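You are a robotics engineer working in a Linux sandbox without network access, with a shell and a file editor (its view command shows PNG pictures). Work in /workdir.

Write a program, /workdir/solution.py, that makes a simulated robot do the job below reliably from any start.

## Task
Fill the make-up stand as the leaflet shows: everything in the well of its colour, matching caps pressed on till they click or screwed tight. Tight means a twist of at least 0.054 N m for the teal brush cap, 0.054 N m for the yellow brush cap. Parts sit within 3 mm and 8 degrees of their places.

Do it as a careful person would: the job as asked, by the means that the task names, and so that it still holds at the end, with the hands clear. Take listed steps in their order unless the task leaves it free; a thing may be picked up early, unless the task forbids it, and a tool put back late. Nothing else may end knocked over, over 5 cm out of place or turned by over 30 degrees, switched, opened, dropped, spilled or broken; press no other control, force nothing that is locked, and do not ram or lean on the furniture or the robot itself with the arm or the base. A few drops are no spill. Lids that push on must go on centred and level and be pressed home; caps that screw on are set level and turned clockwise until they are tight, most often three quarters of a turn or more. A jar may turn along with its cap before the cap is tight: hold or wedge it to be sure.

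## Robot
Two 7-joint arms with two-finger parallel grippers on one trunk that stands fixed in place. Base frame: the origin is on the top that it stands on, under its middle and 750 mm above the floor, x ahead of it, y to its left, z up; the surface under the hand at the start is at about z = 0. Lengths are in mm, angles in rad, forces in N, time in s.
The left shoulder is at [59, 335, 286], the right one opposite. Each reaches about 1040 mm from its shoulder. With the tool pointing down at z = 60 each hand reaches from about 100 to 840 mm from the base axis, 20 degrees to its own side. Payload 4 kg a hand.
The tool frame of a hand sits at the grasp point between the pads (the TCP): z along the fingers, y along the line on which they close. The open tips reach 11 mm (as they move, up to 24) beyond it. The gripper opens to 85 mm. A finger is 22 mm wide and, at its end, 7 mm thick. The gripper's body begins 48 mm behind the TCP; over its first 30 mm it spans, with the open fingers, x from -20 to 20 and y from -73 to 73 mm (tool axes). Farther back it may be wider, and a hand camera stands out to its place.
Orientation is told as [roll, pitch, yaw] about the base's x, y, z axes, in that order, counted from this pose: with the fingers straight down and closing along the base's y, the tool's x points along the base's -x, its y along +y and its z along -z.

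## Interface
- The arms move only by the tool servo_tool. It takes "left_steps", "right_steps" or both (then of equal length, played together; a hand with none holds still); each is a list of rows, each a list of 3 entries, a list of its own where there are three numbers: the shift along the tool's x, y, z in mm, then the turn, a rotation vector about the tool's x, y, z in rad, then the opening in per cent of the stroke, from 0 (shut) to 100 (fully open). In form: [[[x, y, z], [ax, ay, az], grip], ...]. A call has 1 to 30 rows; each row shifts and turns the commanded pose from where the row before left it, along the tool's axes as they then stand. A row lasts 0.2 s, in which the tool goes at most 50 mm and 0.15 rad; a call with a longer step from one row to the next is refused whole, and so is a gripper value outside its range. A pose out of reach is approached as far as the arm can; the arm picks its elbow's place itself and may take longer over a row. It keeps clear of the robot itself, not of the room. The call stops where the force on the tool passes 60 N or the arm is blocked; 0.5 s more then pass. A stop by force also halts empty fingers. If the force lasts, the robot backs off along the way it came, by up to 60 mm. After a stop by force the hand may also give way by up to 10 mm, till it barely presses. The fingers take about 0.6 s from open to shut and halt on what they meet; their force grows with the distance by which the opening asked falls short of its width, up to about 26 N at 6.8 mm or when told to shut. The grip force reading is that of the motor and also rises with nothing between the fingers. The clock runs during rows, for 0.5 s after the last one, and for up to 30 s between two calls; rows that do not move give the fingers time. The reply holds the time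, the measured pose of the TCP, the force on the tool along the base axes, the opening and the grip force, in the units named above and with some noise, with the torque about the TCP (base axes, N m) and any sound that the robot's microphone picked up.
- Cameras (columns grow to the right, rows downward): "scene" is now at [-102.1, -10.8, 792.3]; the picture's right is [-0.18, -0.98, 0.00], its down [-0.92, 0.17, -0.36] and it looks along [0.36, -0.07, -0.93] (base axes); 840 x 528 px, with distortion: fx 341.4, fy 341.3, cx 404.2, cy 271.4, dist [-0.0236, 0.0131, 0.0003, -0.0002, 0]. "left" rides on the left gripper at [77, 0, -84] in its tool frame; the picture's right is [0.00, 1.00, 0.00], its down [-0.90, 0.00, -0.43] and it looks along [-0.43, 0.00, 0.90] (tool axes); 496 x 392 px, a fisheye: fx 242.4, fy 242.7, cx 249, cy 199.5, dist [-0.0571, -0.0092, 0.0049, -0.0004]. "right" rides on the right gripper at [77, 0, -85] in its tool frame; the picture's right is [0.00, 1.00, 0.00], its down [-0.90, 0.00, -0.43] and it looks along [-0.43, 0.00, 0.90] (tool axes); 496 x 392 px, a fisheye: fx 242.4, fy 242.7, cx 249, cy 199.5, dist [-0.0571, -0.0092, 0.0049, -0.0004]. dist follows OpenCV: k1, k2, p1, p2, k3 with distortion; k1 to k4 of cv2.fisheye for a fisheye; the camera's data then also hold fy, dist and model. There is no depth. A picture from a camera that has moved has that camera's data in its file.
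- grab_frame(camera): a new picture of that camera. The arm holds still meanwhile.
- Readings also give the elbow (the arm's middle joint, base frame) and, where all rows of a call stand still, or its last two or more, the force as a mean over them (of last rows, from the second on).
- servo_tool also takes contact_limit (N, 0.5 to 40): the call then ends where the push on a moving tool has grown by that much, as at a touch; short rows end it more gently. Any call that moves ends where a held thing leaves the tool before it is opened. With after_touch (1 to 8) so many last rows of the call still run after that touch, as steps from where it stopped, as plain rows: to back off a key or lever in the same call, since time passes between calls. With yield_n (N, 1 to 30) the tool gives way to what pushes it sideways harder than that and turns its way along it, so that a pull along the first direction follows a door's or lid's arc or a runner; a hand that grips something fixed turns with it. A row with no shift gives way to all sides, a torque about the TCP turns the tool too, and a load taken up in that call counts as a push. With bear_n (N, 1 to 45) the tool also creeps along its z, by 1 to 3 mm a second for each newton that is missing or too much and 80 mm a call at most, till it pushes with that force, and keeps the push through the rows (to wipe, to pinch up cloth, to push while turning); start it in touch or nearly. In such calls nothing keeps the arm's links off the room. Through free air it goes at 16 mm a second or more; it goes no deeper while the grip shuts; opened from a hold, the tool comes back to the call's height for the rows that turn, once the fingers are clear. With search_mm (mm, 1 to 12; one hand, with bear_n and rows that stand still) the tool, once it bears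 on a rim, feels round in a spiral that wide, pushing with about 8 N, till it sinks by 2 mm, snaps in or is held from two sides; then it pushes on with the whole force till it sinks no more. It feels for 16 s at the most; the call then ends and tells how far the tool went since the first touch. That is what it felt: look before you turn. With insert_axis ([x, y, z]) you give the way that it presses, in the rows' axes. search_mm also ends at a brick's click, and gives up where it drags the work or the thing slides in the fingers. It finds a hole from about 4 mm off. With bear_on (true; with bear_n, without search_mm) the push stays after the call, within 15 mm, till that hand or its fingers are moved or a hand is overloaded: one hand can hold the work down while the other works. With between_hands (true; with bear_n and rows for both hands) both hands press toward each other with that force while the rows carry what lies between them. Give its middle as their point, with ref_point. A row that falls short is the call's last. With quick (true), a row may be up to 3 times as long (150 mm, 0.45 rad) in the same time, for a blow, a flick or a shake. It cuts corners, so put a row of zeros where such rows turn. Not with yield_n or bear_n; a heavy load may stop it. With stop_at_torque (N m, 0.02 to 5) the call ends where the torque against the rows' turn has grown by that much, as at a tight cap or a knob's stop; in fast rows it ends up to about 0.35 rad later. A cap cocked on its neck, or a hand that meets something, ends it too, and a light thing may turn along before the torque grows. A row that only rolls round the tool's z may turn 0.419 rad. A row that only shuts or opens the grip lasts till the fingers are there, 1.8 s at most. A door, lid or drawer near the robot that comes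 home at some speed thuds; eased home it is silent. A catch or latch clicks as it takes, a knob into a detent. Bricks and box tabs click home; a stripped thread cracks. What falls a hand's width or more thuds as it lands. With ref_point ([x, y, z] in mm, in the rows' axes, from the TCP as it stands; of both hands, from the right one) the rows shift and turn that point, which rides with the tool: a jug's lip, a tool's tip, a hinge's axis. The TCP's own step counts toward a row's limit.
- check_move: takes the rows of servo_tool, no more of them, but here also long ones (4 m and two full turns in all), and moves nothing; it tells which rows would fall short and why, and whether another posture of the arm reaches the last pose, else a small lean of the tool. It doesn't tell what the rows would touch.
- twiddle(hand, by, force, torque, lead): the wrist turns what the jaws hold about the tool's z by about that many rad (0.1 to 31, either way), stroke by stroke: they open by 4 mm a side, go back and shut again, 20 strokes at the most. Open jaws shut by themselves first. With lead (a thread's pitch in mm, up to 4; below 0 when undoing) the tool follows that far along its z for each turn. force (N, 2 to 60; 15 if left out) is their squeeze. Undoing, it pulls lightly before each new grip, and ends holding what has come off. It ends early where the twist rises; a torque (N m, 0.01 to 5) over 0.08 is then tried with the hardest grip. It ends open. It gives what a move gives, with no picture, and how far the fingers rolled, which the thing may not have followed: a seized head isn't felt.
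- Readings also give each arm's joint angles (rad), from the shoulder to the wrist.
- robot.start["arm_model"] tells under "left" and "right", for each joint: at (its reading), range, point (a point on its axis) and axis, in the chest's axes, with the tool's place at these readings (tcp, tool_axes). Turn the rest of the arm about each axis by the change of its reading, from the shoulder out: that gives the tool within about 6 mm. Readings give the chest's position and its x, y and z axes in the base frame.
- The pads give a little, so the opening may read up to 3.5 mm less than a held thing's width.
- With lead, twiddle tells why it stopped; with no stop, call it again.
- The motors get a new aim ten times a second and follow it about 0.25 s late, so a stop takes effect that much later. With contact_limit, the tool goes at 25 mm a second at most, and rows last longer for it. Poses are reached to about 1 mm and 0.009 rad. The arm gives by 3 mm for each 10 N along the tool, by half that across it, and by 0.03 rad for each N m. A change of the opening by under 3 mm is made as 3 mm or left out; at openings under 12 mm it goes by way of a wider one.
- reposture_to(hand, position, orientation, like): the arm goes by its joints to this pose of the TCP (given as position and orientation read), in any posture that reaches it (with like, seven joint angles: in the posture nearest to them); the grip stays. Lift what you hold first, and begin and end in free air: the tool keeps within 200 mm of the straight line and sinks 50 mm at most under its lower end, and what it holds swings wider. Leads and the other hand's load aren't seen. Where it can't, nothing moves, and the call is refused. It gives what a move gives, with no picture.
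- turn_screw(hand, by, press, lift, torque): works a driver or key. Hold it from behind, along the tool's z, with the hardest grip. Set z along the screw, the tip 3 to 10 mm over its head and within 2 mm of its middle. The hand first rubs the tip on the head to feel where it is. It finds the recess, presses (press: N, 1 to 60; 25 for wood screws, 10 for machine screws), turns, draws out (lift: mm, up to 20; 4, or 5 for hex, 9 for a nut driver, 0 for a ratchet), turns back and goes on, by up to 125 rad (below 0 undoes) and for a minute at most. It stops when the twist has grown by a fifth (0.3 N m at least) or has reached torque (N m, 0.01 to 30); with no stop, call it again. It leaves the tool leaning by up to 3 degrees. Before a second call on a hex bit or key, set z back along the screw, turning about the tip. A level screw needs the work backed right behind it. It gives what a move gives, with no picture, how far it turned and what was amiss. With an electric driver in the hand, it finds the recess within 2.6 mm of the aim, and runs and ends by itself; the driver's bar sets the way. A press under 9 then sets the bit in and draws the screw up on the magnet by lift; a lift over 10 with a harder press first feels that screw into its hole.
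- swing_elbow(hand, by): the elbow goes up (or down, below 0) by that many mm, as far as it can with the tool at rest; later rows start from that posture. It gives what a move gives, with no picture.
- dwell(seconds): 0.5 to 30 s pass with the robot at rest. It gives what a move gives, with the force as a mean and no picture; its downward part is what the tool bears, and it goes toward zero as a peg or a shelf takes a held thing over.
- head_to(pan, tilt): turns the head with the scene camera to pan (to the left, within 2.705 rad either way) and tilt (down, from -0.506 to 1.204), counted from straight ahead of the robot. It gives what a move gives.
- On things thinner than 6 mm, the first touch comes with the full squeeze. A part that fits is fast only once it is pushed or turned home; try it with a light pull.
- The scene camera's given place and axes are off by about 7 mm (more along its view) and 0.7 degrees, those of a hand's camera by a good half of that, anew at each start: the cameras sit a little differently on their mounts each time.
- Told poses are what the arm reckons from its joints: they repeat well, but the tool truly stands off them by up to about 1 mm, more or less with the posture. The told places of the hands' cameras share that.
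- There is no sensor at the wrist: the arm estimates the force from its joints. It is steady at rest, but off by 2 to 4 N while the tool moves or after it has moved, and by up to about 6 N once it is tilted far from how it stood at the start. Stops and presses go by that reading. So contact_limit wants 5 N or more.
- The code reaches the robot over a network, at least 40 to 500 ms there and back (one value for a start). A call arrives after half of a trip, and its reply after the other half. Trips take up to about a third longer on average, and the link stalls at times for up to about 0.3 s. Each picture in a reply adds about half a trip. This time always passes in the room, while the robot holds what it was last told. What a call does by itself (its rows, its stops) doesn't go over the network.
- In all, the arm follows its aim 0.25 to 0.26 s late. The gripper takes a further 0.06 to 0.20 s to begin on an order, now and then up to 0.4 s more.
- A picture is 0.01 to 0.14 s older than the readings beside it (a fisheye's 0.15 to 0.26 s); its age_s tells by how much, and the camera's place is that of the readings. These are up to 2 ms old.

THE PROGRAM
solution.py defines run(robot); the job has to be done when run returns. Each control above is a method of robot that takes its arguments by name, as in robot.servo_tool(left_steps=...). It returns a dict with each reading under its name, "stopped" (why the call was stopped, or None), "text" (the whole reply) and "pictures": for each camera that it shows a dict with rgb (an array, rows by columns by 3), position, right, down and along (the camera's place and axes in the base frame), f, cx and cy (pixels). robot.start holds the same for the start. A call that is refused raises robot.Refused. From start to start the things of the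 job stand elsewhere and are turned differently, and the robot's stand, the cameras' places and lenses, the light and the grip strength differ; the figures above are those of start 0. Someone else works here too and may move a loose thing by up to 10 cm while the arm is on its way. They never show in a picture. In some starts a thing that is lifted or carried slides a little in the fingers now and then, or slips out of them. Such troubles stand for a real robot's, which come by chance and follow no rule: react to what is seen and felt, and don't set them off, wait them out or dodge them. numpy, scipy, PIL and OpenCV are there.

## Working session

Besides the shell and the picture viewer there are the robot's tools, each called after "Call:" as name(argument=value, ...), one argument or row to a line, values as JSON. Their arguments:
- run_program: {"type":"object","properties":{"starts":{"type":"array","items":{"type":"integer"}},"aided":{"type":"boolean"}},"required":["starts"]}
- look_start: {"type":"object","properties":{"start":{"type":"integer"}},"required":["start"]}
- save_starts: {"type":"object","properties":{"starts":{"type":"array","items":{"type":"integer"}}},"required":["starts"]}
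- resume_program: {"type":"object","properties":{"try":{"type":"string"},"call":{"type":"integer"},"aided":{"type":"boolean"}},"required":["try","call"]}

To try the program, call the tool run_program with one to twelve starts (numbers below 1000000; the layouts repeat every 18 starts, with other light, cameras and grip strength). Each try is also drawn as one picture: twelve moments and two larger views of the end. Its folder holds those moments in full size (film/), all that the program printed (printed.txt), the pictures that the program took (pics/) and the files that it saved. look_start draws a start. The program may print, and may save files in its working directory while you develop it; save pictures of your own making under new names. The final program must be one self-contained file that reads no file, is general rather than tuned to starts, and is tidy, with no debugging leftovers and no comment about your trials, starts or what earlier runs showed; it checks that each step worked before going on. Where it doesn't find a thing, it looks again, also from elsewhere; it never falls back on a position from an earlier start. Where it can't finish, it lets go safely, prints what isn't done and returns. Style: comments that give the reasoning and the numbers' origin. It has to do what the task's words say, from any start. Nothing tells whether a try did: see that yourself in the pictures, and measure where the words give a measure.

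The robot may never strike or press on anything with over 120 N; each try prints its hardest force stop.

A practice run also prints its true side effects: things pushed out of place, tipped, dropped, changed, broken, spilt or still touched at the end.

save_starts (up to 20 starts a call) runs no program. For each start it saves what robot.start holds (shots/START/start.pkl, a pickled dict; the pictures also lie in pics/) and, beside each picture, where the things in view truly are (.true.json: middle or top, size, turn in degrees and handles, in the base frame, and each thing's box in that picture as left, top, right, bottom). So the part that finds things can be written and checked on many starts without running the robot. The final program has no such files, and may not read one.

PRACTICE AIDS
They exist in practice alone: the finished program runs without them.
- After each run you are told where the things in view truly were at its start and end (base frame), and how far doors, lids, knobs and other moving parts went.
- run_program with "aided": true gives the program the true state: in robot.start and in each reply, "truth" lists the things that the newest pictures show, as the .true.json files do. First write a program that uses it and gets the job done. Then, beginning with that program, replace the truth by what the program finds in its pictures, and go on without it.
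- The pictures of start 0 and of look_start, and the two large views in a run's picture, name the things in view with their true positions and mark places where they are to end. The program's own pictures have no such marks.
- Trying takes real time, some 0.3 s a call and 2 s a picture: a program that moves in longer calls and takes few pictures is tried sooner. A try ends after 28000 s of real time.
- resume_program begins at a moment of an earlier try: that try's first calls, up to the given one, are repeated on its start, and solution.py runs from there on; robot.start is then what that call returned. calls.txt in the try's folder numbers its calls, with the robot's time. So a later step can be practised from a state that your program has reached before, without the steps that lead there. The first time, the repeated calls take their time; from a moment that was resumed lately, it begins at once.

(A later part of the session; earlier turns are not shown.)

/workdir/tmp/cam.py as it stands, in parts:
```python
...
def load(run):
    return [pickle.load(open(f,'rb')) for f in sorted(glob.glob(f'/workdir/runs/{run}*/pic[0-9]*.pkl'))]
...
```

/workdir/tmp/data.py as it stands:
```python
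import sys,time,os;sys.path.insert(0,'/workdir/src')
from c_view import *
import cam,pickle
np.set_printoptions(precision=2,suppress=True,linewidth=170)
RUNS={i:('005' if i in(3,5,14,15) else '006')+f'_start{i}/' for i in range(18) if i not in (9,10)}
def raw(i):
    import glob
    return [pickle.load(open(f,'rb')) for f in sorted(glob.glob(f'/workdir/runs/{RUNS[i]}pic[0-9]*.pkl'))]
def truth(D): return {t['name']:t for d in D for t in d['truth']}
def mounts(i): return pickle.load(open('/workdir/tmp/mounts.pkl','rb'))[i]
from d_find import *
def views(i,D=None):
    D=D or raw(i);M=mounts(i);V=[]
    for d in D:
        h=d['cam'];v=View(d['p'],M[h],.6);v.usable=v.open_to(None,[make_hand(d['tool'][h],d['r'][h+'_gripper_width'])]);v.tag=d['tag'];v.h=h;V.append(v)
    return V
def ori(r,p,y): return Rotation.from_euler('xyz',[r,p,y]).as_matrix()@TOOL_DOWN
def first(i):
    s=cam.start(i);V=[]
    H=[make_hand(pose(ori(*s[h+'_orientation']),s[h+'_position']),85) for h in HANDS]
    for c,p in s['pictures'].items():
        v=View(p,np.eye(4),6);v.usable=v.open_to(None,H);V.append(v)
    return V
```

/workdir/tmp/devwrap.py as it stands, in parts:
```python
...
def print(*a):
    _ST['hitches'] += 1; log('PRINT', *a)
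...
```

```bash
cd /workdir && cat src/i_job.py tmp/devwrap.py
```

```text
from h_look import *
# ---------------------------------------------------------------------------------------------
# The job
# ---------------------------------------------------------------------------------------------

TOUCH = 6.0             # N: just over the 2 to 4 N by which the force reading is off in motion
BUMP = 10.0             # N: ends a move that should meet nothing
TWIST = 0.1             # N m for the brush caps: nearly twice the 0.054 asked, as the reading is rough
TRIES = 12              # moves and hitches for one part before it is given up


class Job:
    def __init__(self, robot):
        self.robot, self.scene = robot, Scene()
        readings = dict(robot.start)
        left, right = self.arms = [Arm(robot, readings, self.scene, hand) for hand in HANDS]
        left.other, right.other = right, left
        self.eyes, self.planner = Eyes(robot, self.scene, self.arms), Planner(self.scene, self.arms)
        self.held = None        # the pose of the part in the hand, in the tool frame
        self.bias = None        # how a picture showed that pose when it was still known

    # ---- taking a part ----------------------------------------------------------------------

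    def lower(self, arm, goal, short=0.0):
        """Go down to a pose, meeting nothing before the last `short` mm."""
        _, touched = arm.feel(goal, BUMP)
        if touched and apart(arm.tool, goal)[0] > short + 1:
            raise Hitch(f"the {arm.hand} hand met something")
        arm.play([], still=2)

    def approach(self, part, hold):
        """Bring the open fingers round a part, looking at it from over the clutter and again from near by."""
        arm, planned = hold.arm, part.frame
        arm.opening = hold.opening
        arm.travel(hold.empty[::-1] + hold.loaded[1:])
        views = []
        for stage in (1, 0):
            views.append(arm.look())
            self.eyes.check_round(views, part.middle())
            self.eyes.refit(part, views)
            if not stage and part not in self.scene.placed:
                self.eyes.check_ends(part, views[-1:])
            path = [part.frame @ inverse(planned) @ tool for tool in hold.empty]
            distance, angle = apart(path[0], hold.empty[0])
            if distance > 12 or angle > 0.2 or (distance > 2.5 or angle > 0.06) and not self.planner.site(
                    part, part.frame, nudge=8).gap(hold.opening, along_path(path, (0, 20, 40, 70))):
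                raise Moved(f"the {part.name} is not quite where it seemed")
            arm.move(path[stage + 1], speed=0.3, still=0)
            arm.way_back = path[stage + 1:]
            self.lower(arm, path[stage], 0 if stage else 2.5)

    def take(self, part, hold):
        arm = hold.arm
        self.approach(part, hold)
        tool = arm.tool
        arm.grip(0.0)
        if not -3.5 < arm.width - 2 * part.radius < 2:      # the pads give by up to 3.5 mm
            width = arm.width
            arm.grip(hold.opening)
            self.scene.lose(part)
            raise Hitch(f"the fingers shut to {width:.1f} mm, not on the {part.name}")
        self.held = on_pads(inverse(tool) @ part.frame, inverse(hold.grip.tool))
        self.bias = self.eyes.in_hand(arm, part, self.held, arm.look()) @ inverse(self.held)
        part.last_seen, part.frame, part.sunk = part.middle(), None, None
        arm.load = balls_of(part, self.held)
        arm.way_back = [shifted(arm.aim, (goal - hold.loaded[0])[:3, 3]) for goal in hold.loaded[1:]]
        arm.withdraw()
        self.look_holding(arm, part)

    def look_holding(self, arm, part):
        """Update how the part sits in the hand, and give the view with the part blanked out."""
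        if arm.width < 3:
            raise Hitch(f"the {part.name} has slipped out")
        view = arm.look()
        seen = self.eyes.in_hand(arm, part, self.bias @ self.held, view)
        held = on_pads(inverse(self.bias) @ seen, self.held)
        if norm(apply(held, part.low[2] * EZ) - apply(self.held, part.low[2] * EZ)) > 1.0:      # more than the noise
            self.held, arm.load = held, balls_of(part, held)
        view.usable = view.open_to(None, [Thing(part.name, part.pieces, arm.tool @ seen)])
        return view

    # ---- putting it down --------------------------------------------------------------------

    def carry(self, arm, part, frames):
        """Bring the held part over the first of these poses at which the hand can leave it."""
        grip = Grip(0.0, inverse(self.held), ())
        for frame in frames:
            site = self.planner.site(part, frame)
            for _ in range(3):
                found = site.find_hold(arm, grip)
                if not found:
                    break
                hold = found[1]
                try:
                    arm.travel(hold.loaded[::-1] + hold.empty[1:])
                    return hold
                except NoWay:
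                    self.planner.shunned.append(hold.loaded[0])
        raise Hitch(f"the hand can't put the {part.name} there as it holds it")

    def release(self, arm, hold):
        arm.grip(hold.opening)
        self.held, arm.load = None, np.zeros((0, 4))
        arm.way_back = [shifted(arm.aim, (goal - hold.empty[0])[:3, 3]) for goal in hold.empty[1:]]
        arm.withdraw()

    def lay_down(self, arm, part, spot=None):
        """Leave the held part at this spot on the table, or at any other that is free."""
        spots = [frame for _, frame in sorted(self.planner.spots(part, arm.aim[:3, 3]), key=lambda item: item[0])]
        hold = self.carry(arm, part, spots if spot is None else [spot] + spots)
        frame = hold.loaded[0] @ self.held
        self.eyes.check_round([self.look_holding(arm, part)], frame[:3, 3])
        arm.way_back = [arm.aim]
        arm.feel(shifted(hold.loaded[0], -4 * EZ), TOUCH)
        if arm.tool[2, 3] > hold.loaded[0][2, 3] + 9:
            self.planner.shunned.append(hold.loaded[0])
            raise Hitch(f"the {part.name} met something before the table")
        part.frame = frame
        self.release(arm, hold)

    def insert(self, arm, part):
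        """Put the held part into its well, or a cap on its host."""
        scene, host = self.scene, self.scene.host(part)
        hold = self.carry(arm, part, [scene.goal(part)])
        roll = inverse(scene.goal(part)) @ hold.loaded[0] @ self.held
        entry = STAND_TOP if host is None else SEATS[host.kind] + host.high[2]
        depth = entry - SEATS[part.kind] - part.low[2]

        def tool_at(height):
            return shifted(scene.goal(part) @ roll, height * EZ) @ inverse(self.held)

        def height():
            return arm.tool[2, 3] - tool_at(0)[2, 3]

        def line_up(views):
            views.append(self.look_holding(arm, part))
            self.eyes.check_round(views, scene.goal(part)[:3, 3])
            if host is not None:
                self.eyes.refit(host, views)
            arm.move(tool_at(max(height(), depth + 5)), speed=0.3)
            return views

        views = line_up([])
        arm.way_back = [arm.aim]
        self.lower(arm, tool_at(depth + 14))
        for feel_round in (False, True):
            views = line_up(views[:1])
            text, _ = arm.feel(tool_at(-9), TOUCH)
            if height() > 4.5 and feel_round:
                text += arm.play([], still=3, bear_n=8, search_mm=5, insert_axis=(-arm.aim[2, :3]).tolist())
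                text += arm.feel(shifted(arm.aim, -(height() + 9) * EZ), TOUCH)[0]
            if height() < 4.5:
                break
            arm.move(shifted(arm.aim, (depth + 14 - height()) * EZ), speed=0.2)
        else:
            self.planner.shunned.append(hold.loaded[0])
            part.ends_known = False
            raise Hitch(f"the {part.name} doesn't go in")
        if host is None or part.kind == "lipstick cap" and ("snap" in text or self.press(arm)):
            scene.done.add(part)
        scene.place(part, scene.goal(part))
        self.release(arm, hold)
        views = [arm.look()]
        self.eyes.find_stand(views)
        self.eyes.refit(part, views)

    # ---- making caps fast -------------------------------------------------------------------

    def press(self, arm):
        """Press straight down from a touch till a cap clicks; tell whether it did. The arm gives 0.4 mm a newton."""
        start, clicked = arm.aim, False
        for limit in (13, 22):
            clicked = clicked or "snap" in arm.feel(shifted(start, -12 * EZ), limit, 1.5)[0] + arm.play([], still=1)
        arm.move(arm.tool, speed=0.1, still=0)
        return clicked

    def top_hold(self, part, tips):
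        """A Hold from straight above with the fingertips at this height on a part in the stand."""
        grip = Grip(0.0, pose(TOOL_DOWN, (tips + finger_tip(2 * part.radius)) * EZ), ())
        site = self.planner.site(part, part.frame)
        near = self.eyes.nearest_arm(part.middle())
        for arm in (near, near.other):
            if found := site.find_hold(arm, grip):
                return found[1]
        raise Hitch(f"no hand gets at the {part.name} from above")

    def press_home(self, part):
        """Press a lipstick cap that didn't click in the grip with the shut fingertips."""
        hold = self.top_hold(part, part.high[2] + 22)
        self.approach(part, hold)
        hold.arm.grip(0.0)
        hold.arm.feel(shifted(hold.arm.aim, -28 * EZ), TOUCH)
        if self.press(hold.arm) or hold.arm.tool[2, 3] < hold.empty[0][2, 3] - 21:
            self.scene.done.add(part)

    def screw_tight(self, part):
        """Turn a brush cap down. Its thread takes two turns of 2.6 mm; the square well holds the bottle."""
        hold = self.top_hold(part, 14)
        arm = hold.arm
        self.approach(part, hold)
        for _ in range(4):
            rolled, tight = arm.twiddle(14, TWIST, 2.6)
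            part.turned += rolled
            if tight and part.turned < 7:       # too early: it sits askew, so back it off
                part.turned -= arm.twiddle(-2, TWIST, None)[0]
            elif tight and rolled < 0.5:        # a fresh grip can't turn it either
                self.scene.place(part, shifted(self.scene.goal(part), -5 * EZ))
                self.scene.done.add(part)
                break
        arm.grip(hold.opening)

    # ---- the whole --------------------------------------------------------------------------

    def deliver(self, arm, part, spot):
        """Bring the held part to a spot or (None) to its place. After a hitch it is laid down to be taken anew."""
        give_up = False
        for _ in range(6):
            try:
                if spot is None and not give_up:
                    self.insert(arm, part)
                else:
                    self.lay_down(arm, part, spot)
                return
            except Hitch as hitch:
                if self.held is None:
                    raise
                if arm.width < 3 or isinstance(hitch, Dropped):
                    break
                print(f"{part.name}: {hitch}")
                host = self.scene.host(part)
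                give_up = not isinstance(hitch, Moved) or host is not None and host not in self.scene.placed
                arm.withdraw()
        else:
            arm.way_back = [arm.aim]
            arm.feel(shifted(arm.aim, -HOVER * EZ), TOUCH)
        part.last_seen = arm.tool[:3, 3]
        self.held, arm.load = None, np.zeros((0, 4))
        arm.grip(2 * part.radius + 12)
        raise Moved("it is out of the hand")

    def advance(self, parts, tries):
        """Make one move toward finishing these parts."""
        scene = self.scene
        for part in parts:
            if part in scene.placed:
                tries[part] += 1
                (self.screw_tight if part.kind == "brush cap" else self.press_home)(part)
                return
        # Lying parts go in aslant, which is easier while the stand is emptier.
        move = self.planner.next_move(sorted(parts, key=lambda p: (tries[p] // 4, p.frame[2, 2] > 0.99, -tries[p])))
        if move is None:
            tries.update(parts * 4)
            for part in parts:
                scene.lose(part)
            raise Hitch("no hand gets at the " + " or the ".join(part.name for part in parts))
        part, (hold, spot) = move
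        tries[part if part in parts else parts[0]] += 1
        try:
            self.take(part, hold)
        except Hitch as hitch:
            if not isinstance(hitch, (Moved, Dropped)):
                self.planner.shunned.append(hold.empty[0])
            if self.held is None:
                raise
        self.deliver(hold.arm, part, spot)

    def do_step(self, kind):
        scene, tries = self.scene, Counter()
        while True:
            try:
                for arm in self.arms:
                    arm.withdraw()
                self.eyes.find_missing()
                parts = [part for part in scene.others(*scene.done) if part.kind == kind and tries[part] < TRIES
                         and scene.host(part) in (None, *scene.done)]
                if not parts:
                    return
                self.advance(parts, tries)
            except Hitch as hitch:
                print(f"{kind}: {hitch}")

    def inspect(self):
        """Look the filled stand over, and take the hand away from it."""
        middle = self.scene.stand.frame[:3, 3]
        arm = self.eyes.nearest_arm(middle)
        views = self.eyes.look_round(arm, middle)
        self.eyes.find_stand(views)
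        self.eyes.drop_gone(views, middle)
        arm.move(shifted(arm.aim, 60 * EZ))

    def run(self):
        self.eyes.survey()
        for _ in range(2):
            for kind in STEPS:
                self.do_step(kind)
            self.inspect()
            if len(self.scene.done) == len(self.scene.parts):
                return


def run(robot):
    job = Job(robot)
    try:
        job.run()
    except Hitch as hitch:
        print(f"Stopped: {hitch}")
    left_over = [part.name for part in job.scene.parts if part not in job.scene.done]
    print("Not done: " + ", ".join(left_over) if left_over else "The stand is filled.")


# ===== dev logging =====
import pickle, time, traceback, builtins, sys
np.set_printoptions(precision=1, suppress=True, linewidth=200)
_LOG = open('log.txt', 'w'); _ST = dict(t=0.0, n=0, truth={}, job=None, pics=[], hitches=0)
def log(*a): builtins.print(f"{_ST['t']:7.1f}", *a, file=_LOG, flush=True)
def print(*a):
    _ST['hitches'] += 1; log('PRINT', *a)
class _Proxy:
    def __init__(s, r): s._r = r; s.start = r.start; s.Refused = r.Refused
    def __getattr__(s, name):
        f = getattr(s._r, name)
        def call(**k):
            try: r = f(**k)
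            except s._r.Refused as e: log('REFUSED', name, e); raise
            _ST['n'] += 1; _ST['t'] = r.get('time', _ST['t']); j = _ST['job']
            if r.get('truth'): _ST['truth'].update({t['name']: t for t in r['truth']})
            if name == 'grab_frame':
                p = r['pictures'][k['camera']]
                _ST['pics'].append(dict(cam=k['camera'], t=_ST['t'], call=_ST['n'], p={a: b for a, b in p.items() if a != 'rgb'}, truth=r.get('truth'), who=[fr.name for fr in traceback.extract_stack()[-6:-2]],
                    tool={a.hand: a.tool for a in j.arms}, width={a.hand: a.width for a in j.arms}, mount={a.hand: a.mount for a in j.arms}, held=j.held, part=_ST.get('part'),
                    stand=j.scene.stand.frame, boards={h: b.frame for h, b in j.scene.boards.items()}, parts={q.name: (q.frame, q.sunk) for q in j.scene.parts}, placed=[q.name for q in j.scene.placed]))
                pickle.dump(_ST['pics'], open('pics.pkl', 'wb')); log(f"#{_ST['n']} pic {len(_ST['pics'])}")
            elif name != 'head_to':
                h = k.get('hand') or ('left' if 'left_steps' in k else 'right')
                extra = [l.replace("the force on the tool changed by as much as was asked; the commanded pose now lies on the row's line, as far along as the tool got", 'TOUCH') for l in r['text'].split('\n') if not l.startswith(('left_', 'right_', 'time', 'chest', 'head pan', 'left joints', 'right joints', 'hardest press', 'stops so'))]
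                who = [fr.name for fr in traceback.extract_stack()[-4:-1] if fr.name != 'play']
                log(f"#{_ST['n']}", h[0], '.'.join(who), len(k.get(h + '_steps', [])), np.array(r[h + '_position']), 'F', np.array(r[h + '_wrist_force']), 'w', r[h + '_gripper_width'], *extra,
                    *(['miss', np.round(abs(np.array(k['like']) - r[h + '_joint angles']).max(), 2)] if 'like' in k else []))
            return r
        return call
def _err(part, frame):
    t = _ST['truth'].get(part.name)
    if t is None or frame is None: return ''
    return f"err {part.middle(frame) - t['centre']} tilt {np.degrees(np.arccos(np.clip(frame[2, 2], -1, 1))):.0f}/{t['tilt']}"
def _wrap(cls, name, before=None, after=None):
    f = getattr(cls, name) if isinstance(cls, type) else cls[name]
    def g(*a, **k):
        c = before(*a, **k) if before else None; t0 = time.process_time()
        r = f(*a, **k)
        if after: after(r, c, time.process_time() - t0, *a, **k)
        return r
    setattr(cls, name, g) if isinstance(cls, type) else cls.__setitem__(name, g)
def _pose(p, f): return 'None' if f is None else f"{p.middle(f)} z{np.round(f[:3, 2], 2).tolist()}"
def _take(j, part, hold): _ST['part'] = part.name
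_wrap(Job, 'take', _take)
_wrap(globals(), 'solve_mount', None, lambda r, c, dt, *a: log('MOUNT', r[0][:3, 3], round(r[1], 2)))
_wrap(Eyes, 'search', lambda e, l: e.scene.missing(), lambda r, c, dt, e, l: [log('FOUND', p.name, _pose(p, p.frame), _err(p, p.frame)) for p in c])
_wrap(Eyes, 'refit', lambda e, p, v: p.frame, lambda r, c, dt, e, p, v: log('refit', p.name, p.middle() - p.middle(c), f'{np.degrees(apart(c, p.frame)[1]):.1f}deg', _err(p, p.frame)))
_wrap(Eyes, 'find_stand', None, lambda r, c, dt, e, v: r > 1 and log('stand moved', round(r, 1), _err(Thing('make-up stand', e.scene.stand.pieces), e.scene.stand.frame)))
_wrap(Eyes, 'in_hand', None, lambda r, c, dt, e, arm, p, held, v: log('inhand', p.name, 'low', apply(inverse(held) @ r, p.low[2] * EZ) - p.low[2] * EZ, f'{np.degrees(turn_of((inverse(held) @ r)[:3, :3])[1]):.1f}deg', _err(p, arm.tool @ _ST['job'].held)))
_wrap(Scene, 'lose', lambda s, p: log('LOSE', p.name))
_wrap(Scene, 'furnish', lambda s, l, c: log('ROOM', *[None if f is None else f[:2, 3] for f in (l, c, s.boards['left'].frame, s.boards['right'].frame)]))
_wrap(Planner, 'next_move', None, lambda r, c, dt, *a: log('PLAN', f'{dt:.1f}s', *([r[0].name, _pose(r[0], r[0].frame), r[1].hold.arm.hand, r[1].hold.grip.slant, round(r[1].hold.grip.cost, 1), r[1].hold.opening, '->', _pose(r[0], r[1].spot)] if r else ['NONE'])))
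_wrap(Job, '__init__', lambda j, r: _ST.update(job=j))
_run = run
def run(robot):
    try: _run(_Proxy(robot))
    except Exception: log('CRASH', traceback.format_exc()); builtins.print('CRASH'); return
    finally: log('CPU', round(time.process_time()))
    j = _ST['job']; builtins.print('done', len(j.scene.done), 'hitches', _ST['hitches'] - 1)
```

```bash
cd /workdir/runs/014_start8 && ls && grep -n '#41[0-9] \|#42[0-9] \|#43[0-9] ' log.txt | head -1; awk '$1>=868 && $1<=925' log.txt | cut -c1-220
```

```text
calls.txt
film
film.png
log.txt
pics
pics.pkl
printed.txt
solution.py
566:  872.4 #410 pic 114
  868.1 #406 r approach.lower 2 [ 395.  -259.9   35.8] F [-0.1 -0.4 -0.5] w 31.9
  869.3 #407 r take.grip 2 [ 395.  -259.9   35.7] F [-0.1 -0.5 -0.4] w 19.6
  869.3 #408 pic 113
  869.3 inhand red lipstick cap low [ 1.2  0.  -1.5] -0.7deg err [-0.4  0.8 -0.6] tilt 0/0
  872.4 #409 r withdraw.move 11 [ 395.1 -259.5  177.6] F [-0.4  0.5 -1.1] w 19.6
  872.4 #410 pic 114
  872.4 inhand red lipstick cap low [0.7 0.  0.1] -0.2deg err [-0.3  1.2 -0.7] tilt 0/0
  875.5 #411 r follow_route.move 11 [305.8 109.3 176.8] F [-1.  -0.3 -1.5] w 19.6
  875.5 #412 pic 115
  875.5 inhand red lipstick cap low [ 0.3  0.  -0.5] -0.2deg err [-0.8  0.9 -0.5] tilt 0/0
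  875.5 refit red lipstick [-0.7 -0.   0. ] 0.0deg err [-1.8  0.7  0. ] tilt 0/0
  877.3 #413 r line_up.move 4 [305.5 110.3 176.8] F [-0.9 -0.1 -1.3] w 19.6
  879.9 #414 r lower.feel 10 [305.4 110.  129.3] F [ 0.2  0.1 -0.4] w 19.6
  880.9 #415 r insert.lower 2 [305.4 110.1 129.2] F [ 0.1  0.1 -0.5] w 19.6
  880.9 #416 pic 116
  880.9 inhand red lipstick cap low [ 0.8  0.  -0.5] -0.3deg err [-1.3  0.7 -1.1] tilt 0/0
  880.9 refit red lipstick [ 0.2 -0.1  0. ] 0.0deg err [-1.5  0.5  0. ] tilt 0/0
  882.7 #417 r line_up.move 4 [305.4 110.1 129.2] F [ 0.1  0.1 -0.5] w 19.6
  885.8 #418 r insert.feel 12 [305.7 110.2  78.7] F [-0.4 -0.1  0.5] w 19.6 stopped in row 12 (right hand): TOUCH
  887.8 #419 r press.feel 8 [305.9 110.2  78.7] F [-0.3  0.5  1.3] w 19.6 stopped in row 7 (right hand): TOUCH
  888.5 #420 r insert.press 1 [305.8 110.   78.7] F [-0.2  0.5  1.1] w 19.6
  890.9 #421 r press.feel 9 [306.  110.8  77.4] F [-2.3 -3.5 19.9] w 19.6 heard: snap
  890.9 PRINT red lipstick cap: the right arm stopped: it fell short
  893.3 #422 r withdraw.move 9 [305.7 109.1 166.4] F [ 0.8  0.5 -1.5] w 19.6
  893.3 PRINT lipstick cap: the right arm stopped: it fell short
  896.3 #423 r follow_route.move 11 [ 393.3 -259.3  220.2] F [-0.3  1.  -1.7] w 19.6
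  896.3 #424 pic 117
  898.9 #425 r look_round.move 7 [ 393.3 -259.6  219.7] F [ 0.3 -0.5 -1. ] w 19.6
  898.9 #426 pic 118
  901.5 #427 r look_round.move 7 [ 392.9 -259.6  220.1] F [ 0.1  0.  -2.2] w 19.6
  901.5 #428 pic 119
  904.0 #429 r look_round.move 7 [ 392.9 -259.   219.9] F [-0.5  0.7 -1.1] w 19.6
  904.0 #430 pic 120
  904.0 stand moved 1.4 err [0.7 0.8 0.1] tilt 0/0
  904.0 FOUND red lipstick cap None 
  911.7 #431 l travel.follow_route.reposture 0 [380.2  40.7 219.8] F [-1.6  0.6  0.5] w 30.8 miss 0.01
  913.1 #432 l follow_route.move 4 [380.2  40.8 219.8] F [-1.6  0.6  0.4] w 0.0
  913.1 #433 pic 121
  915.6 #434 l look_round.move 7 [379.8  40.3 220.7] F [-2.5 -0.5  1.8] w 0.0
  915.6 #435 pic 122
  918.2 #436 l look_round.move 7 [379.7  40.4 220.8] F [-2.9  2.1  0.5] w 0.0
  918.2 #437 pic 123
  921.4 #438 l look_round.move 7 [380.5  40.3 220.2] F [-1.8  0.5 -0.8] w 0.0
  921.4 #439 pic 124
  921.4 stand moved 1.0 err [0.2 0.4 0.1] tilt 0/0
  921.4 FOUND red lipstick cap None 
  921.4 PRINT the right arm can't make way
  921.4 PRINT the right arm can't make way
  921.4 PRINT the left arm can't make way
  921.4 PRINT the right arm can't make way
  921.4 PRINT the left arm can't make way
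  921.4 PRINT the right arm can't make way
  921.4 PRINT the left arm can't make way
  921.4 PRINT the right arm can't make way
  921.4 PRINT the left arm can't make way
  921.4 PLAN 0.2s purple lipstick cap [ 204.8 -290.1   29.6] z[0.0, 0.0, 1.0] right (35, 0) 0.0 32.0 -> None
  921.4 PRINT purple lipstick cap: the hand can't put the purple lipstick cap there as it holds it
  921.4 PRINT purple lipstick cap: the hand can't put the purple lipstick cap there as it holds it
  921.4 PRINT purple lipstick cap: the hand can't put the purple lipstick cap there as it holds it
  921.4 PRINT purple lipstick cap: the hand can't put the purple lipstick cap there as it holds it
  921.4 PRINT purple lipstick cap: the hand can't put the purple lipstick cap there as it holds it
  921.4 PRINT purple lipstick cap: the hand can't put the purple lipstick cap there as it holds it
```

```bash
cd /workdir/runs/014_start10 && grep 'PRINT\|LOSE\|REFUSED' log.txt | cut -c1-200 | awk '{k=$0; sub(/^ *[0-9.]+ /,"",k); if(k!=p) print; p=k}' | head -70
```

```text
  132.8 PRINT nail polish: the stand is not in sight
  206.2 LOSE teal brush cap
  206.2 PRINT brush cap: something has been moved
  262.4 REFUSED reposture_to it found no way there; nothing moved
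  265.0 PRINT teal brush cap: the hand can't put the teal brush cap there as it holds it
  333.7 PRINT brush cap: it is out of the hand
  390.9 PRINT teal brush cap: the hand can't put the teal brush cap there as it holds it
  401.5 PRINT brush cap: it is out of the hand
  737.3 PRINT teal brush cap: the teal brush cap doesn't go in
  739.6 PRINT teal brush cap: the hand can't put the teal brush cap there as it holds it
  747.8 PRINT brush cap: it is out of the hand
  777.3 PRINT brush cap: something has been moved
  799.7 PRINT teal brush cap: the hand can't put the teal brush cap there as it holds it
  803.6 PRINT teal brush cap: something has been moved
  803.6 PRINT teal brush cap: the hand can't put the teal brush cap there as it holds it
  863.9 REFUSED reposture_to it found no way there; nothing moved
 1013.9 PRINT brush cap: the right arm stopped: it fell short
 1013.9 PRINT lipstick: the left arm has no free way to [184. 243. 174.]
 1065.0 LOSE blue blusher brush
 1065.0 PRINT red lipstick: something has been moved
 1150.2 PRINT red lipstick: the hand can't put the red lipstick there as it holds it
 1276.1 PRINT pink lipstick: the hand can't put the pink lipstick there as it holds it
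 1425.8 PRINT purple lipstick: the hand can't put the purple lipstick there as it holds it
 1620.0 PRINT pink lipstick: the hand can't put the pink lipstick there as it holds it
 1701.9 PRINT purple lipstick: the hand can't put the purple lipstick there as it holds it
 1995.9 PRINT lipstick cap: the stand is not in sight
 2084.3 PRINT red lipstick cap: the hand can't put the red lipstick cap there as it holds it
 2101.4 PRINT lipstick cap: it is out of the hand
 2206.6 PRINT red lipstick cap: the red lipstick cap doesn't go in
 2316.2 REFUSED reposture_to it found no way there; nothing moved
 2316.2 PRINT orange lipstick cap: the hand can't put the orange lipstick cap there as it holds it
 2316.2 REFUSED reposture_to it found no way there; nothing moved
 2358.5 PRINT orange lipstick cap: the hand can't put the orange lipstick cap there as it holds it
 2397.9 REFUSED reposture_to it found no way there; nothing moved
 2503.3 LOSE blue blusher brush
 2503.3 PRINT blusher brush: the blue blusher brush is not where it was
 2555.6 LOSE blue blusher brush
 2555.6 PRINT blusher brush: the blue blusher brush is not where it was
 2600.0 LOSE blue blusher brush
 2600.0 PRINT blusher brush: the blue blusher brush is not where it was
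 2644.3 LOSE blue blusher brush
 2644.3 PRINT blusher brush: the blue blusher brush is not where it was
 2688.9 LOSE blue blusher brush
 2688.9 PRINT blusher brush: the blue blusher brush is not where it was
 2731.6 LOSE blue blusher brush
 2731.6 PRINT blusher brush: the blue blusher brush is not where it was
 2779.2 LOSE blue blusher brush
 2779.2 PRINT blusher brush: the blue blusher brush is not where it was
 2824.6 LOSE blue blusher brush
 2824.6 PRINT blusher brush: the blue blusher brush is not where it was
 2869.4 LOSE blue blusher brush
 2869.4 PRINT blusher brush: the blue blusher brush is not where it was
 2914.5 LOSE blue blusher brush
 2914.5 PRINT blusher brush: the blue blusher brush is not where it was
 2959.7 LOSE blue blusher brush
 2959.7 PRINT blusher brush: the blue blusher brush is not where it was
 3005.5 LOSE blue blusher brush
 3005.5 PRINT blusher brush: the blue blusher brush is not where it was
 3084.6 PRINT purple lipstick: the hand can't put the purple lipstick there as it holds it
 3535.7 LOSE blue blusher brush
 3535.7 PRINT blusher brush: the blue blusher brush is not where it was
 3579.9 LOSE blue blusher brush
 3579.9 PRINT blusher brush: the blue blusher brush is not where it was
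 3625.5 LOSE blue blusher brush
 3625.5 PRINT blusher brush: the blue blusher brush is not where it was
 3692.0 PRINT blue blusher brush: the hand can't put the blue blusher brush there as it holds it
 3704.7 PRINT blusher brush: it is out of the hand
 3724.1 PRINT the left arm stopped: stopped (left hand): the arm was blocked (upper arm on something outside); the commanded pose is now the measured one
 3824.8 PRINT blue blusher brush: the blue blusher brush doesn't go in
 3827.4 PRINT blue blusher brush: the hand can't put the blue blusher brush there as it holds it
```

```bash
cd /workdir/runs/014_start10 && awk '$1>=120 && $1<=133' log.txt | cut -c1-200; echo; awk '$1>=196 && $1<=335' log.txt | grep -v ' pic ' | cut -c1-190
```

```text
  122.0 #53 l insert.feel 8 [235.6 -79.8  58.1] F [-0.2  0.2  1.2] w 27.9 stopped in row 8 (left hand): TOUCH
  123.5 #54 l release.grip 2 [235.6 -79.8  58. ] F [0.  0.1 0.7] w 40.3
  126.4 #55 l withdraw.move 10 [236.3 -88.6 174.4] F [ 0.2  0.8 -0.2] w 40.3
  126.4 #56 pic 21
  126.4 refit teal nail polish [ 0.2 -0.9  0. ] 0.3deg err [-0.1  0.6  0. ] tilt 0/0
  126.4 PLAN 0.2s yellow nail polish [380.  264.8  32.8] z[-0.0, 0.0, 1.0] left (0, 0) 0.3 40.0 -> None
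  132.8 #57 l follow_route.move 23 [378.5 265.9 173.1] F [ 0.1 -0.2  0.3] w 40.3
  132.8 #58 pic 22
  132.8 PRINT nail polish: the stand is not in sight
  132.8 PLAN 0.3s yellow nail polish [380.  264.8  32.8] z[-0.0, 0.0, 1.0] left (0, 0) 0.3 40.0 -> None

  197.9 #87 r follow_route.move 7 [ 300.2 -224.7  177.2] F [-0.1  1.6 -1. ] w 31.9
  197.9 stand moved 3.5 err [0.3 0.4 0.1] tilt 0/0
  197.9 refit teal brush cap [ 0. -0.  0.] 0.3deg err [-0.2  0.  -0. ] tilt 92/92
  200.0 #89 r approach.move 2 [ 300.3 -224.6  177.3] F [-0.6  1.8 -1.5] w 31.9
  205.0 #90 r lower.feel 21 [ 301.  -223.9   74.5] F [-0.1 -0.8 -0.6] w 31.9
  206.2 #91 r approach.lower 2 [ 301.  -223.8   74.7] F [-0.1 -0.8 -0.6] w 31.9
  206.2 LOSE teal brush cap
  206.2 PRINT brush cap: something has been moved
  209.7 #93 r withdraw.move 9 [ 300.2 -223.8  176.2] F [-1.2  0.4 -0.5] w 31.9
  212.5 #94 r follow_route.move 7 [ 312.  -247.4  219.5] F [-0.1  0.3 -2. ] w 0.0
  216.0 #96 r look_round.move 7 [ 312.1 -247.9  219.1] F [ 0.4 -1.  -0.5] w 0.0
  219.7 #98 r look_round.move 7 [ 312.  -248.4  219.4] F [-1.1 -0.5 -1.3] w 0.0
  223.3 #100 r look_round.move 7 [ 312.2 -247.7  219.3] F [-0.4  2.   0.1] w 0.0
  223.3 stand moved 6.0 err [2.1 1.8 0.1] tilt 0/0
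  223.3 FOUND teal brush cap [ 307.8 -311.3   18.1] z[-0.77, 0.64, -0.03] err [-1.2  0.7  0.1] tilt 92/92
  223.3 PLAN 0.2s teal brush cap [ 307.8 -311.3   18.1] z[-0.77, 0.64, -0.03] left (55, 0) 0.2 32.0 -> None
  227.2 #102 r follow_route.move 6 [ 379.6 -330.1  299.6] F [-0.3  1.3 -1.4] w 0.0
  231.0 #103 l follow_route.reposture.reposture 0 [413.9 133.9 311.9] F [-2.1  0.4  0.2] w 39.9 miss 0.05
  234.8 #104 l follow_route.reposture.reposture 0 [ 274.5 -283.6  172.9] F [-0.1  0.4  0.4] w 39.9 miss 0.02
  236.7 #105 l follow_route.move 4 [ 274.6 -283.4  172.9] F [-0.3  0.3  0.4] w 31.9
  236.7 refit teal brush cap [ 1.3 -0.5  0. ] 0.5deg err [0.1 0.2 0.1] tilt 92/92
  238.7 #107 l approach.move 2 [ 274.9 -284.5  172. ] F [-0.1  0.6  0.1] w 31.9
  244.0 #108 l lower.feel 22 [ 274.1 -283.1   67. ] F [-0.3  0.1  0.8] w 31.9
  245.2 #109 l approach.lower 2 [ 274.5 -283.1   67.6] F [-0.3 -0.1  0.6] w 31.9
  245.2 refit teal brush cap [-0.1  0.   0. ] 0.1deg err [-0.1  0.3  0.1] tilt 92/92
  247.3 #111 l approach.move 2 [ 274.4 -283.2   67.5] F [-0.3 -0.2  0.9] w 31.9
  249.9 #112 l lower.feel 9 [ 292.8 -298.    35.5] F [-0.5  0.3  1. ] w 31.9
  251.2 #113 l approach.lower 2 [ 292.8 -298.    35.4] F [-0.5  0.4  1. ] w 31.9
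  252.9 #114 l take.grip 2 [ 292.8 -298.    35.4] F [-0.6  0.3  0.9] w 19.5
  252.9 inhand teal brush cap low [0.1 0.  0.4] -0.1deg err [ 0.3 -0.3 -0.9] tilt 92/93
  256.6 #116 l withdraw.move 11 [ 292.6 -298.4  174.4] F [-1.9  0.  -0.5] w 19.5
  256.6 inhand teal brush cap low [ 0.4  0.  -0.6] -0.4deg err [ 0.1  0.3 -0.9] tilt 92/93
  260.7 #118 r make_way.follow_route.reposture 0 [ 479.8 -330.3  299.7] F [-2.4  1.3  0.3] w 0.0 miss 0.06
  262.4 #119 r follow_route.move 4 [ 479.6 -330.2  299.9] F [-2.4  1.4  0.4] w 0.0
  262.4 REFUSED reposture_to it found no way there; nothing moved
  265.0 #120 r follow_route.move 6 [ 380.3 -419.6  299.9] F [ 0.7  0.8 -1.4] w 0.0
  265.0 REFUSED reposture_to it found no way there; nothing moved
  265.0 PRINT teal brush cap: the hand can't put the teal brush cap there as it holds it
  269.2 #121 l follow_route.move 10 [ 299.  -379.1  174.2] F [-0.2 -0.7  0.9] w 19.5
  269.2 inhand teal brush cap low [ 0.3  0.  -0.2] -0.3deg err [ 0.1 -0.3 -0.1] tilt 92/93
  276.8 #123 l lay_down.feel 30 [ 298.1 -379.6   28.3] F [ 0.  -0.3  2.4] w 19.5
  278.1 #124 l lay_down.feel 1 [ 299.  -379.7   26.9] F [ 0.  -0.4  2.6] w 19.5 stopped in row 1 (left hand): TOUCH
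  279.5 #125 l release.grip 2 [ 298.9 -379.8   26.9] F [-0.2 -0.4  2.2] w 32.3
  282.8 #126 l withdraw.move 12 [ 299.  -356.4  171.7] F [-1.3 -0.8  1. ] w 32.3
  282.8 PLAN 0.3s teal brush cap [ 300.  -401.    10.3] z[0.0, 1.0, -0.03] right (35, 1) 0.2 32.0 -> None
  288.0 #127 l follow_route.reposture.reposture 0 [450.  157.3 261.3] F [-0.9 -0.7 -0.8] w 32.3 miss 0.0
  292.8 #128 l follow_route.reposture.reposture 0 [180.1 330.3 300.1] F [1.6 0.1 0.2] w 32.3 miss 0.02
  294.5 #129 l follow_route.move 4 [180.2 330.4 300.1] F [ 1.6 -0.1  0.3] w 32.3
  300.3 #130 r travel.follow_route.reposture 0 [ 300.3 -344.9  169.1] F [-2.7  0.6 -1.6] w 0.0 miss 0.01
  301.9 #131 r follow_route.move 4 [ 300.4 -344.8  169. ] F [-2.7  1.  -0.9] w 31.9
  301.9 refit teal brush cap [-1.   0.6  0. ] 0.6deg err [-0.   0.6  0.3] tilt 92/92
  304.0 #133 r approach.move 2 [ 298.6 -343.8  168.7] F [-2.5  0.8 -0.2] w 31.9
  309.9 #134 r lower.feel 25 [ 298.1 -344.2   46.6] F [-2.   2.2 -2. ] w 31.9
  311.1 #135 r approach.lower 2 [ 298.2 -344.6   46.7] F [-1.9  2.1 -2.1] w 31.9
  311.1 refit teal brush cap [-0.3 -0.1  0. ] 0.3deg err [-0.3  0.5  0.3] tilt 92/92
  313.1 #137 r approach.move 2 [ 298.  -344.7   46.6] F [-1.5  1.8 -1.4] w 31.9
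  315.6 #138 r lower.feel 8 [ 298.2 -378.2   24.2] F [-0.9 -0.4 -0.2] w 31.9
  316.9 #139 r approach.lower 2 [ 298.2 -378.2   24.2] F [-1.  -0.3 -0.2] w 31.9
  318.5 #140 r take.grip 2 [ 298.2 -378.2   24.2] F [-1.  -0.2 -0.2] w 20.4
  318.5 inhand teal brush cap low [-4.7 -0.  -2. ] -1.7deg err [-0.4  0.5 -0.7] tilt 92/93
  322.2 #142 r withdraw.move 11 [ 298.3 -378.5  170.7] F [-0.5  0.5 -2.1] w 20.4
  322.2 inhand teal brush cap low [2.2 0.  0.9] 0.4deg err [-0.3  0.2 -0.2] tilt 92/93
  322.2 PRINT teal brush cap: the hand can't put the teal brush cap there as it holds it
  322.2 PRINT teal brush cap: the hand can't put the teal brush cap there as it holds it
  322.2 PRINT teal brush cap: the hand can't put the teal brush cap there as it holds it
  322.2 PRINT teal brush cap: the hand can't put the teal brush cap there as it holds it
  322.2 PRINT teal brush cap: the hand can't put the teal brush cap there as it holds it
  322.2 PRINT teal brush cap: the hand can't put the teal brush cap there as it holds it
  331.8 #144 r deliver.feel 30 [ 297.9 -379.3   23.6] F [-1.7  0.4  1.8] w 20.4 stopped in row 30 (right hand): TOUCH
  333.7 #145 r deliver.grip 2 [ 298.1 -379.    23.4] F [-1.8  1.2  0.7] w 32.3
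  333.7 PRINT brush cap: it is out of the hand
```

```bash
cd /workdir && cat tmp/show.py; ls runs/014_start10/pics | head -12; ls runs/014_start10/pics | wc -l; python3 -c "
import pickle
P=pickle.load(open('runs/014_start10/pics.pkl','rb'));print(len(P));print(P[30]['truth'][:2]);print(P[30]['who'],P[30]['p'].keys())"; cat runs/014_start10/printed.txt | tail -5; head -5 runs/014_start10/calls.txt
```

```text
from data import *
def crop(v,p,frame,size=100,px=200,paint=True):
    c=v.project(p.middle(frame));k=px/(size*v.scale(p.middle(frame)))
    M=np.array([[k,0,px/2-k*c[0]],[0,k,px/2-k*c[1]]])
    im=cv2.warpAffine(np.clip(v.rgb*190,0,255).astype(np.uint8)[:,:,::-1].copy(),M,(px,px),flags=cv2.INTER_CUBIC)
    pm=cv2.warpAffine((np.dstack([v.paints['black'],v.paints[p.colour],v.paints['gold' if p.kind in('lipstick','blusher brush') else 'hole']])*255*(.3+.7*v.usable[...,None])).astype(np.uint8),M,(px,px))
    for _,rim,_ in v.rims(p,frame):
        q=np.rint((v.project(rim)*k+M[:,2])*16).astype(np.int32)
        cv2.polylines(pm if paint else im,[q],True,(255,255,255),1,cv2.LINE_AA,4)
    return np.vstack([im,pm]) if paint else im
if __name__=='__main__':
    i=int(sys.argv[1]);V=views(i);F=pickle.load(open(f'found{i}.pkl','rb'))['parts'];ims=[]
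    for n in sys.argv[2:]:
        p=Part(*n.split(' ',1));h='right' if 'cap' in n else 'left'
        if n not in F: t=truth(raw(i))[n];F[n]=flat_pose(*t['centre'][:2],8,0)
        ims+=[crop(v,p,F[n]) for v in V if v.h==h and v.tag=='board']
    cv2.imwrite('o.png',cam.grid(ims,6))
000_left.json
000_left.png
000_right.json
000_right.png
000_scene.json
000_scene.png
002_right.json
002_right.png
005_right.json
005_right.png
008_right.json
008_right.png
1082
538
[{'name': 'make-up stand', 'centre': [260.0, -17.0, 15.0], 'size': [210.0, 120.0, 30.0], 'yaw': 98.0, 'tilt': 0, 'foot_top_z': [0.0, 30.0]}, {'name': 'pink lipstick', 'centre': [281.0, 163.0, 44.0], 'size': [19.0, 19.0, 72.0], 'yaw': 36.0, 'tilt': 0, 'foot_top_z': [8.0, 80.0]}]
['advance', 'g', 'take', 'approach'] dict_keys(['position', 'right', 'down', 'along', 'f', 'cx', 'cy', 'fy', 'dist', 'model', 'age_s'])
done 10 hitches 100
1 5.0 s servo_tool
2 5.3 s grab_frame
3 8.4 s servo_tool
4 8.8 s grab_frame
5 12.0 s servo_tool
```

View /workdir/tmp/o.png

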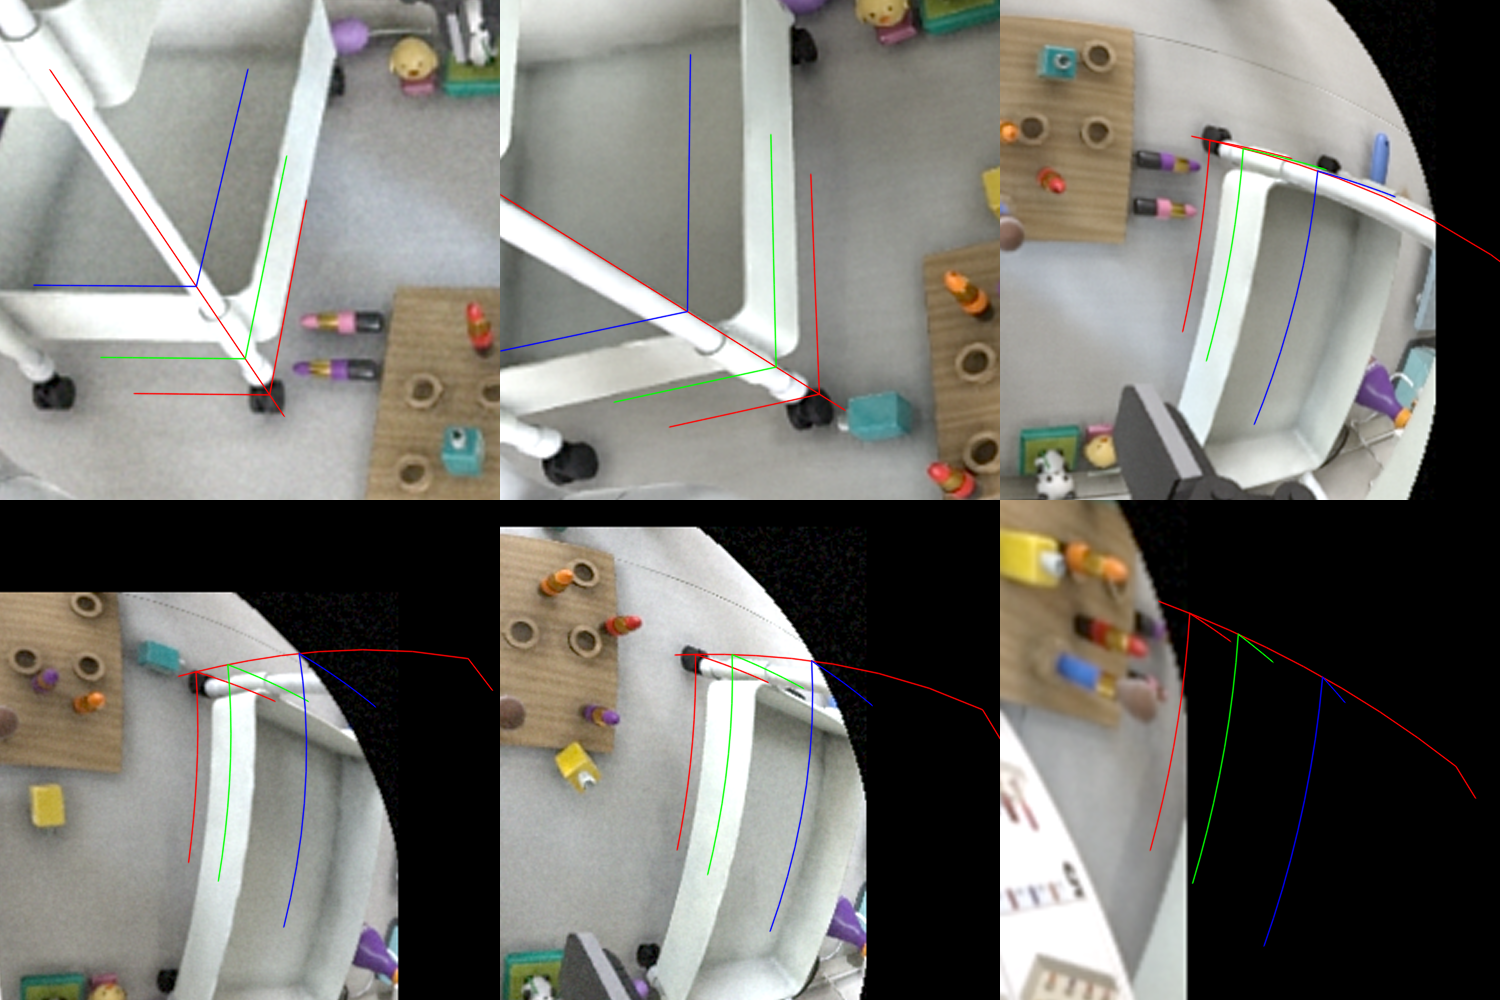

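```bash
cd /workdir/runs/014_start10 && ls pics | grep -v json | sed -n '20,45p' | tr '\n' ' '; ls pics | grep -v json | sed 's/.*\.//' | sort | uniq -c; du -sh pics; python3 -c "
import pickle
P=pickle.load(open('pics.pkl','rb'));print([(p['call'],p['cam'][0]) for p in P[16:42]])"
```

```text
055_left.png 058_left.png 062_left.png 067_left.png 073_left.png 076_left.png 078_left.png 082_left.png 087_left.png 093_left.png 095_left.png 097_left.png 1001_right.png 1006_right.png 1008_right.png 1010_right.png 1014_right.png 1022_right.png 1025_right.png 1029_right.png 102_left.png 1034_right.png 1036_right.png 1042_right.png 1048_right.png 1052_right.png     541 png
128M	pics
[(42, 'l'), (44, 'l'), (47, 'l'), (51, 'l'), (56, 'l'), (58, 'l'), (60, 'l'), (63, 'l'), (67, 'l'), (72, 'l'), (74, 'l'), (76, 'l'), (80, 'l'), (85, 'l'), (88, 'r'), (92, 'r'), (95, 'r'), (97, 'r'), (99, 'r'), (101, 'r'), (106, 'l'), (110, 'l'), (115, 'l'), (117, 'l'), (122, 'l'), (132, 'r')]
```

```bash
cd /workdir/tmp && python3 - <<'EOF'
s=open('rp.py').read()
s=s.replace("s.name=name\n","s.name=name\n        s.files=sorted((f for f in glob.glob(s.dir+'/pics/*.png') if not os.path.basename(f).startswith('000_')),key=lambda f:int(os.path.basename(f).split('_')[0]))\n")
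s=s.replace("""Image.open(f"{s.dir}/pics/{e['call']:03d}_{e['cam']}.png")""","Image.open(s.files[k])")
open('rp.py','w').write(s)
EOF
python3 rp.py 014_start10 t132.8 t206.2 t1065 t1995.9 t2503.3 t3720; df -h /workdir | tail -1
```

```text
/dev/vda        252G  2.1G   80G   3% /
```

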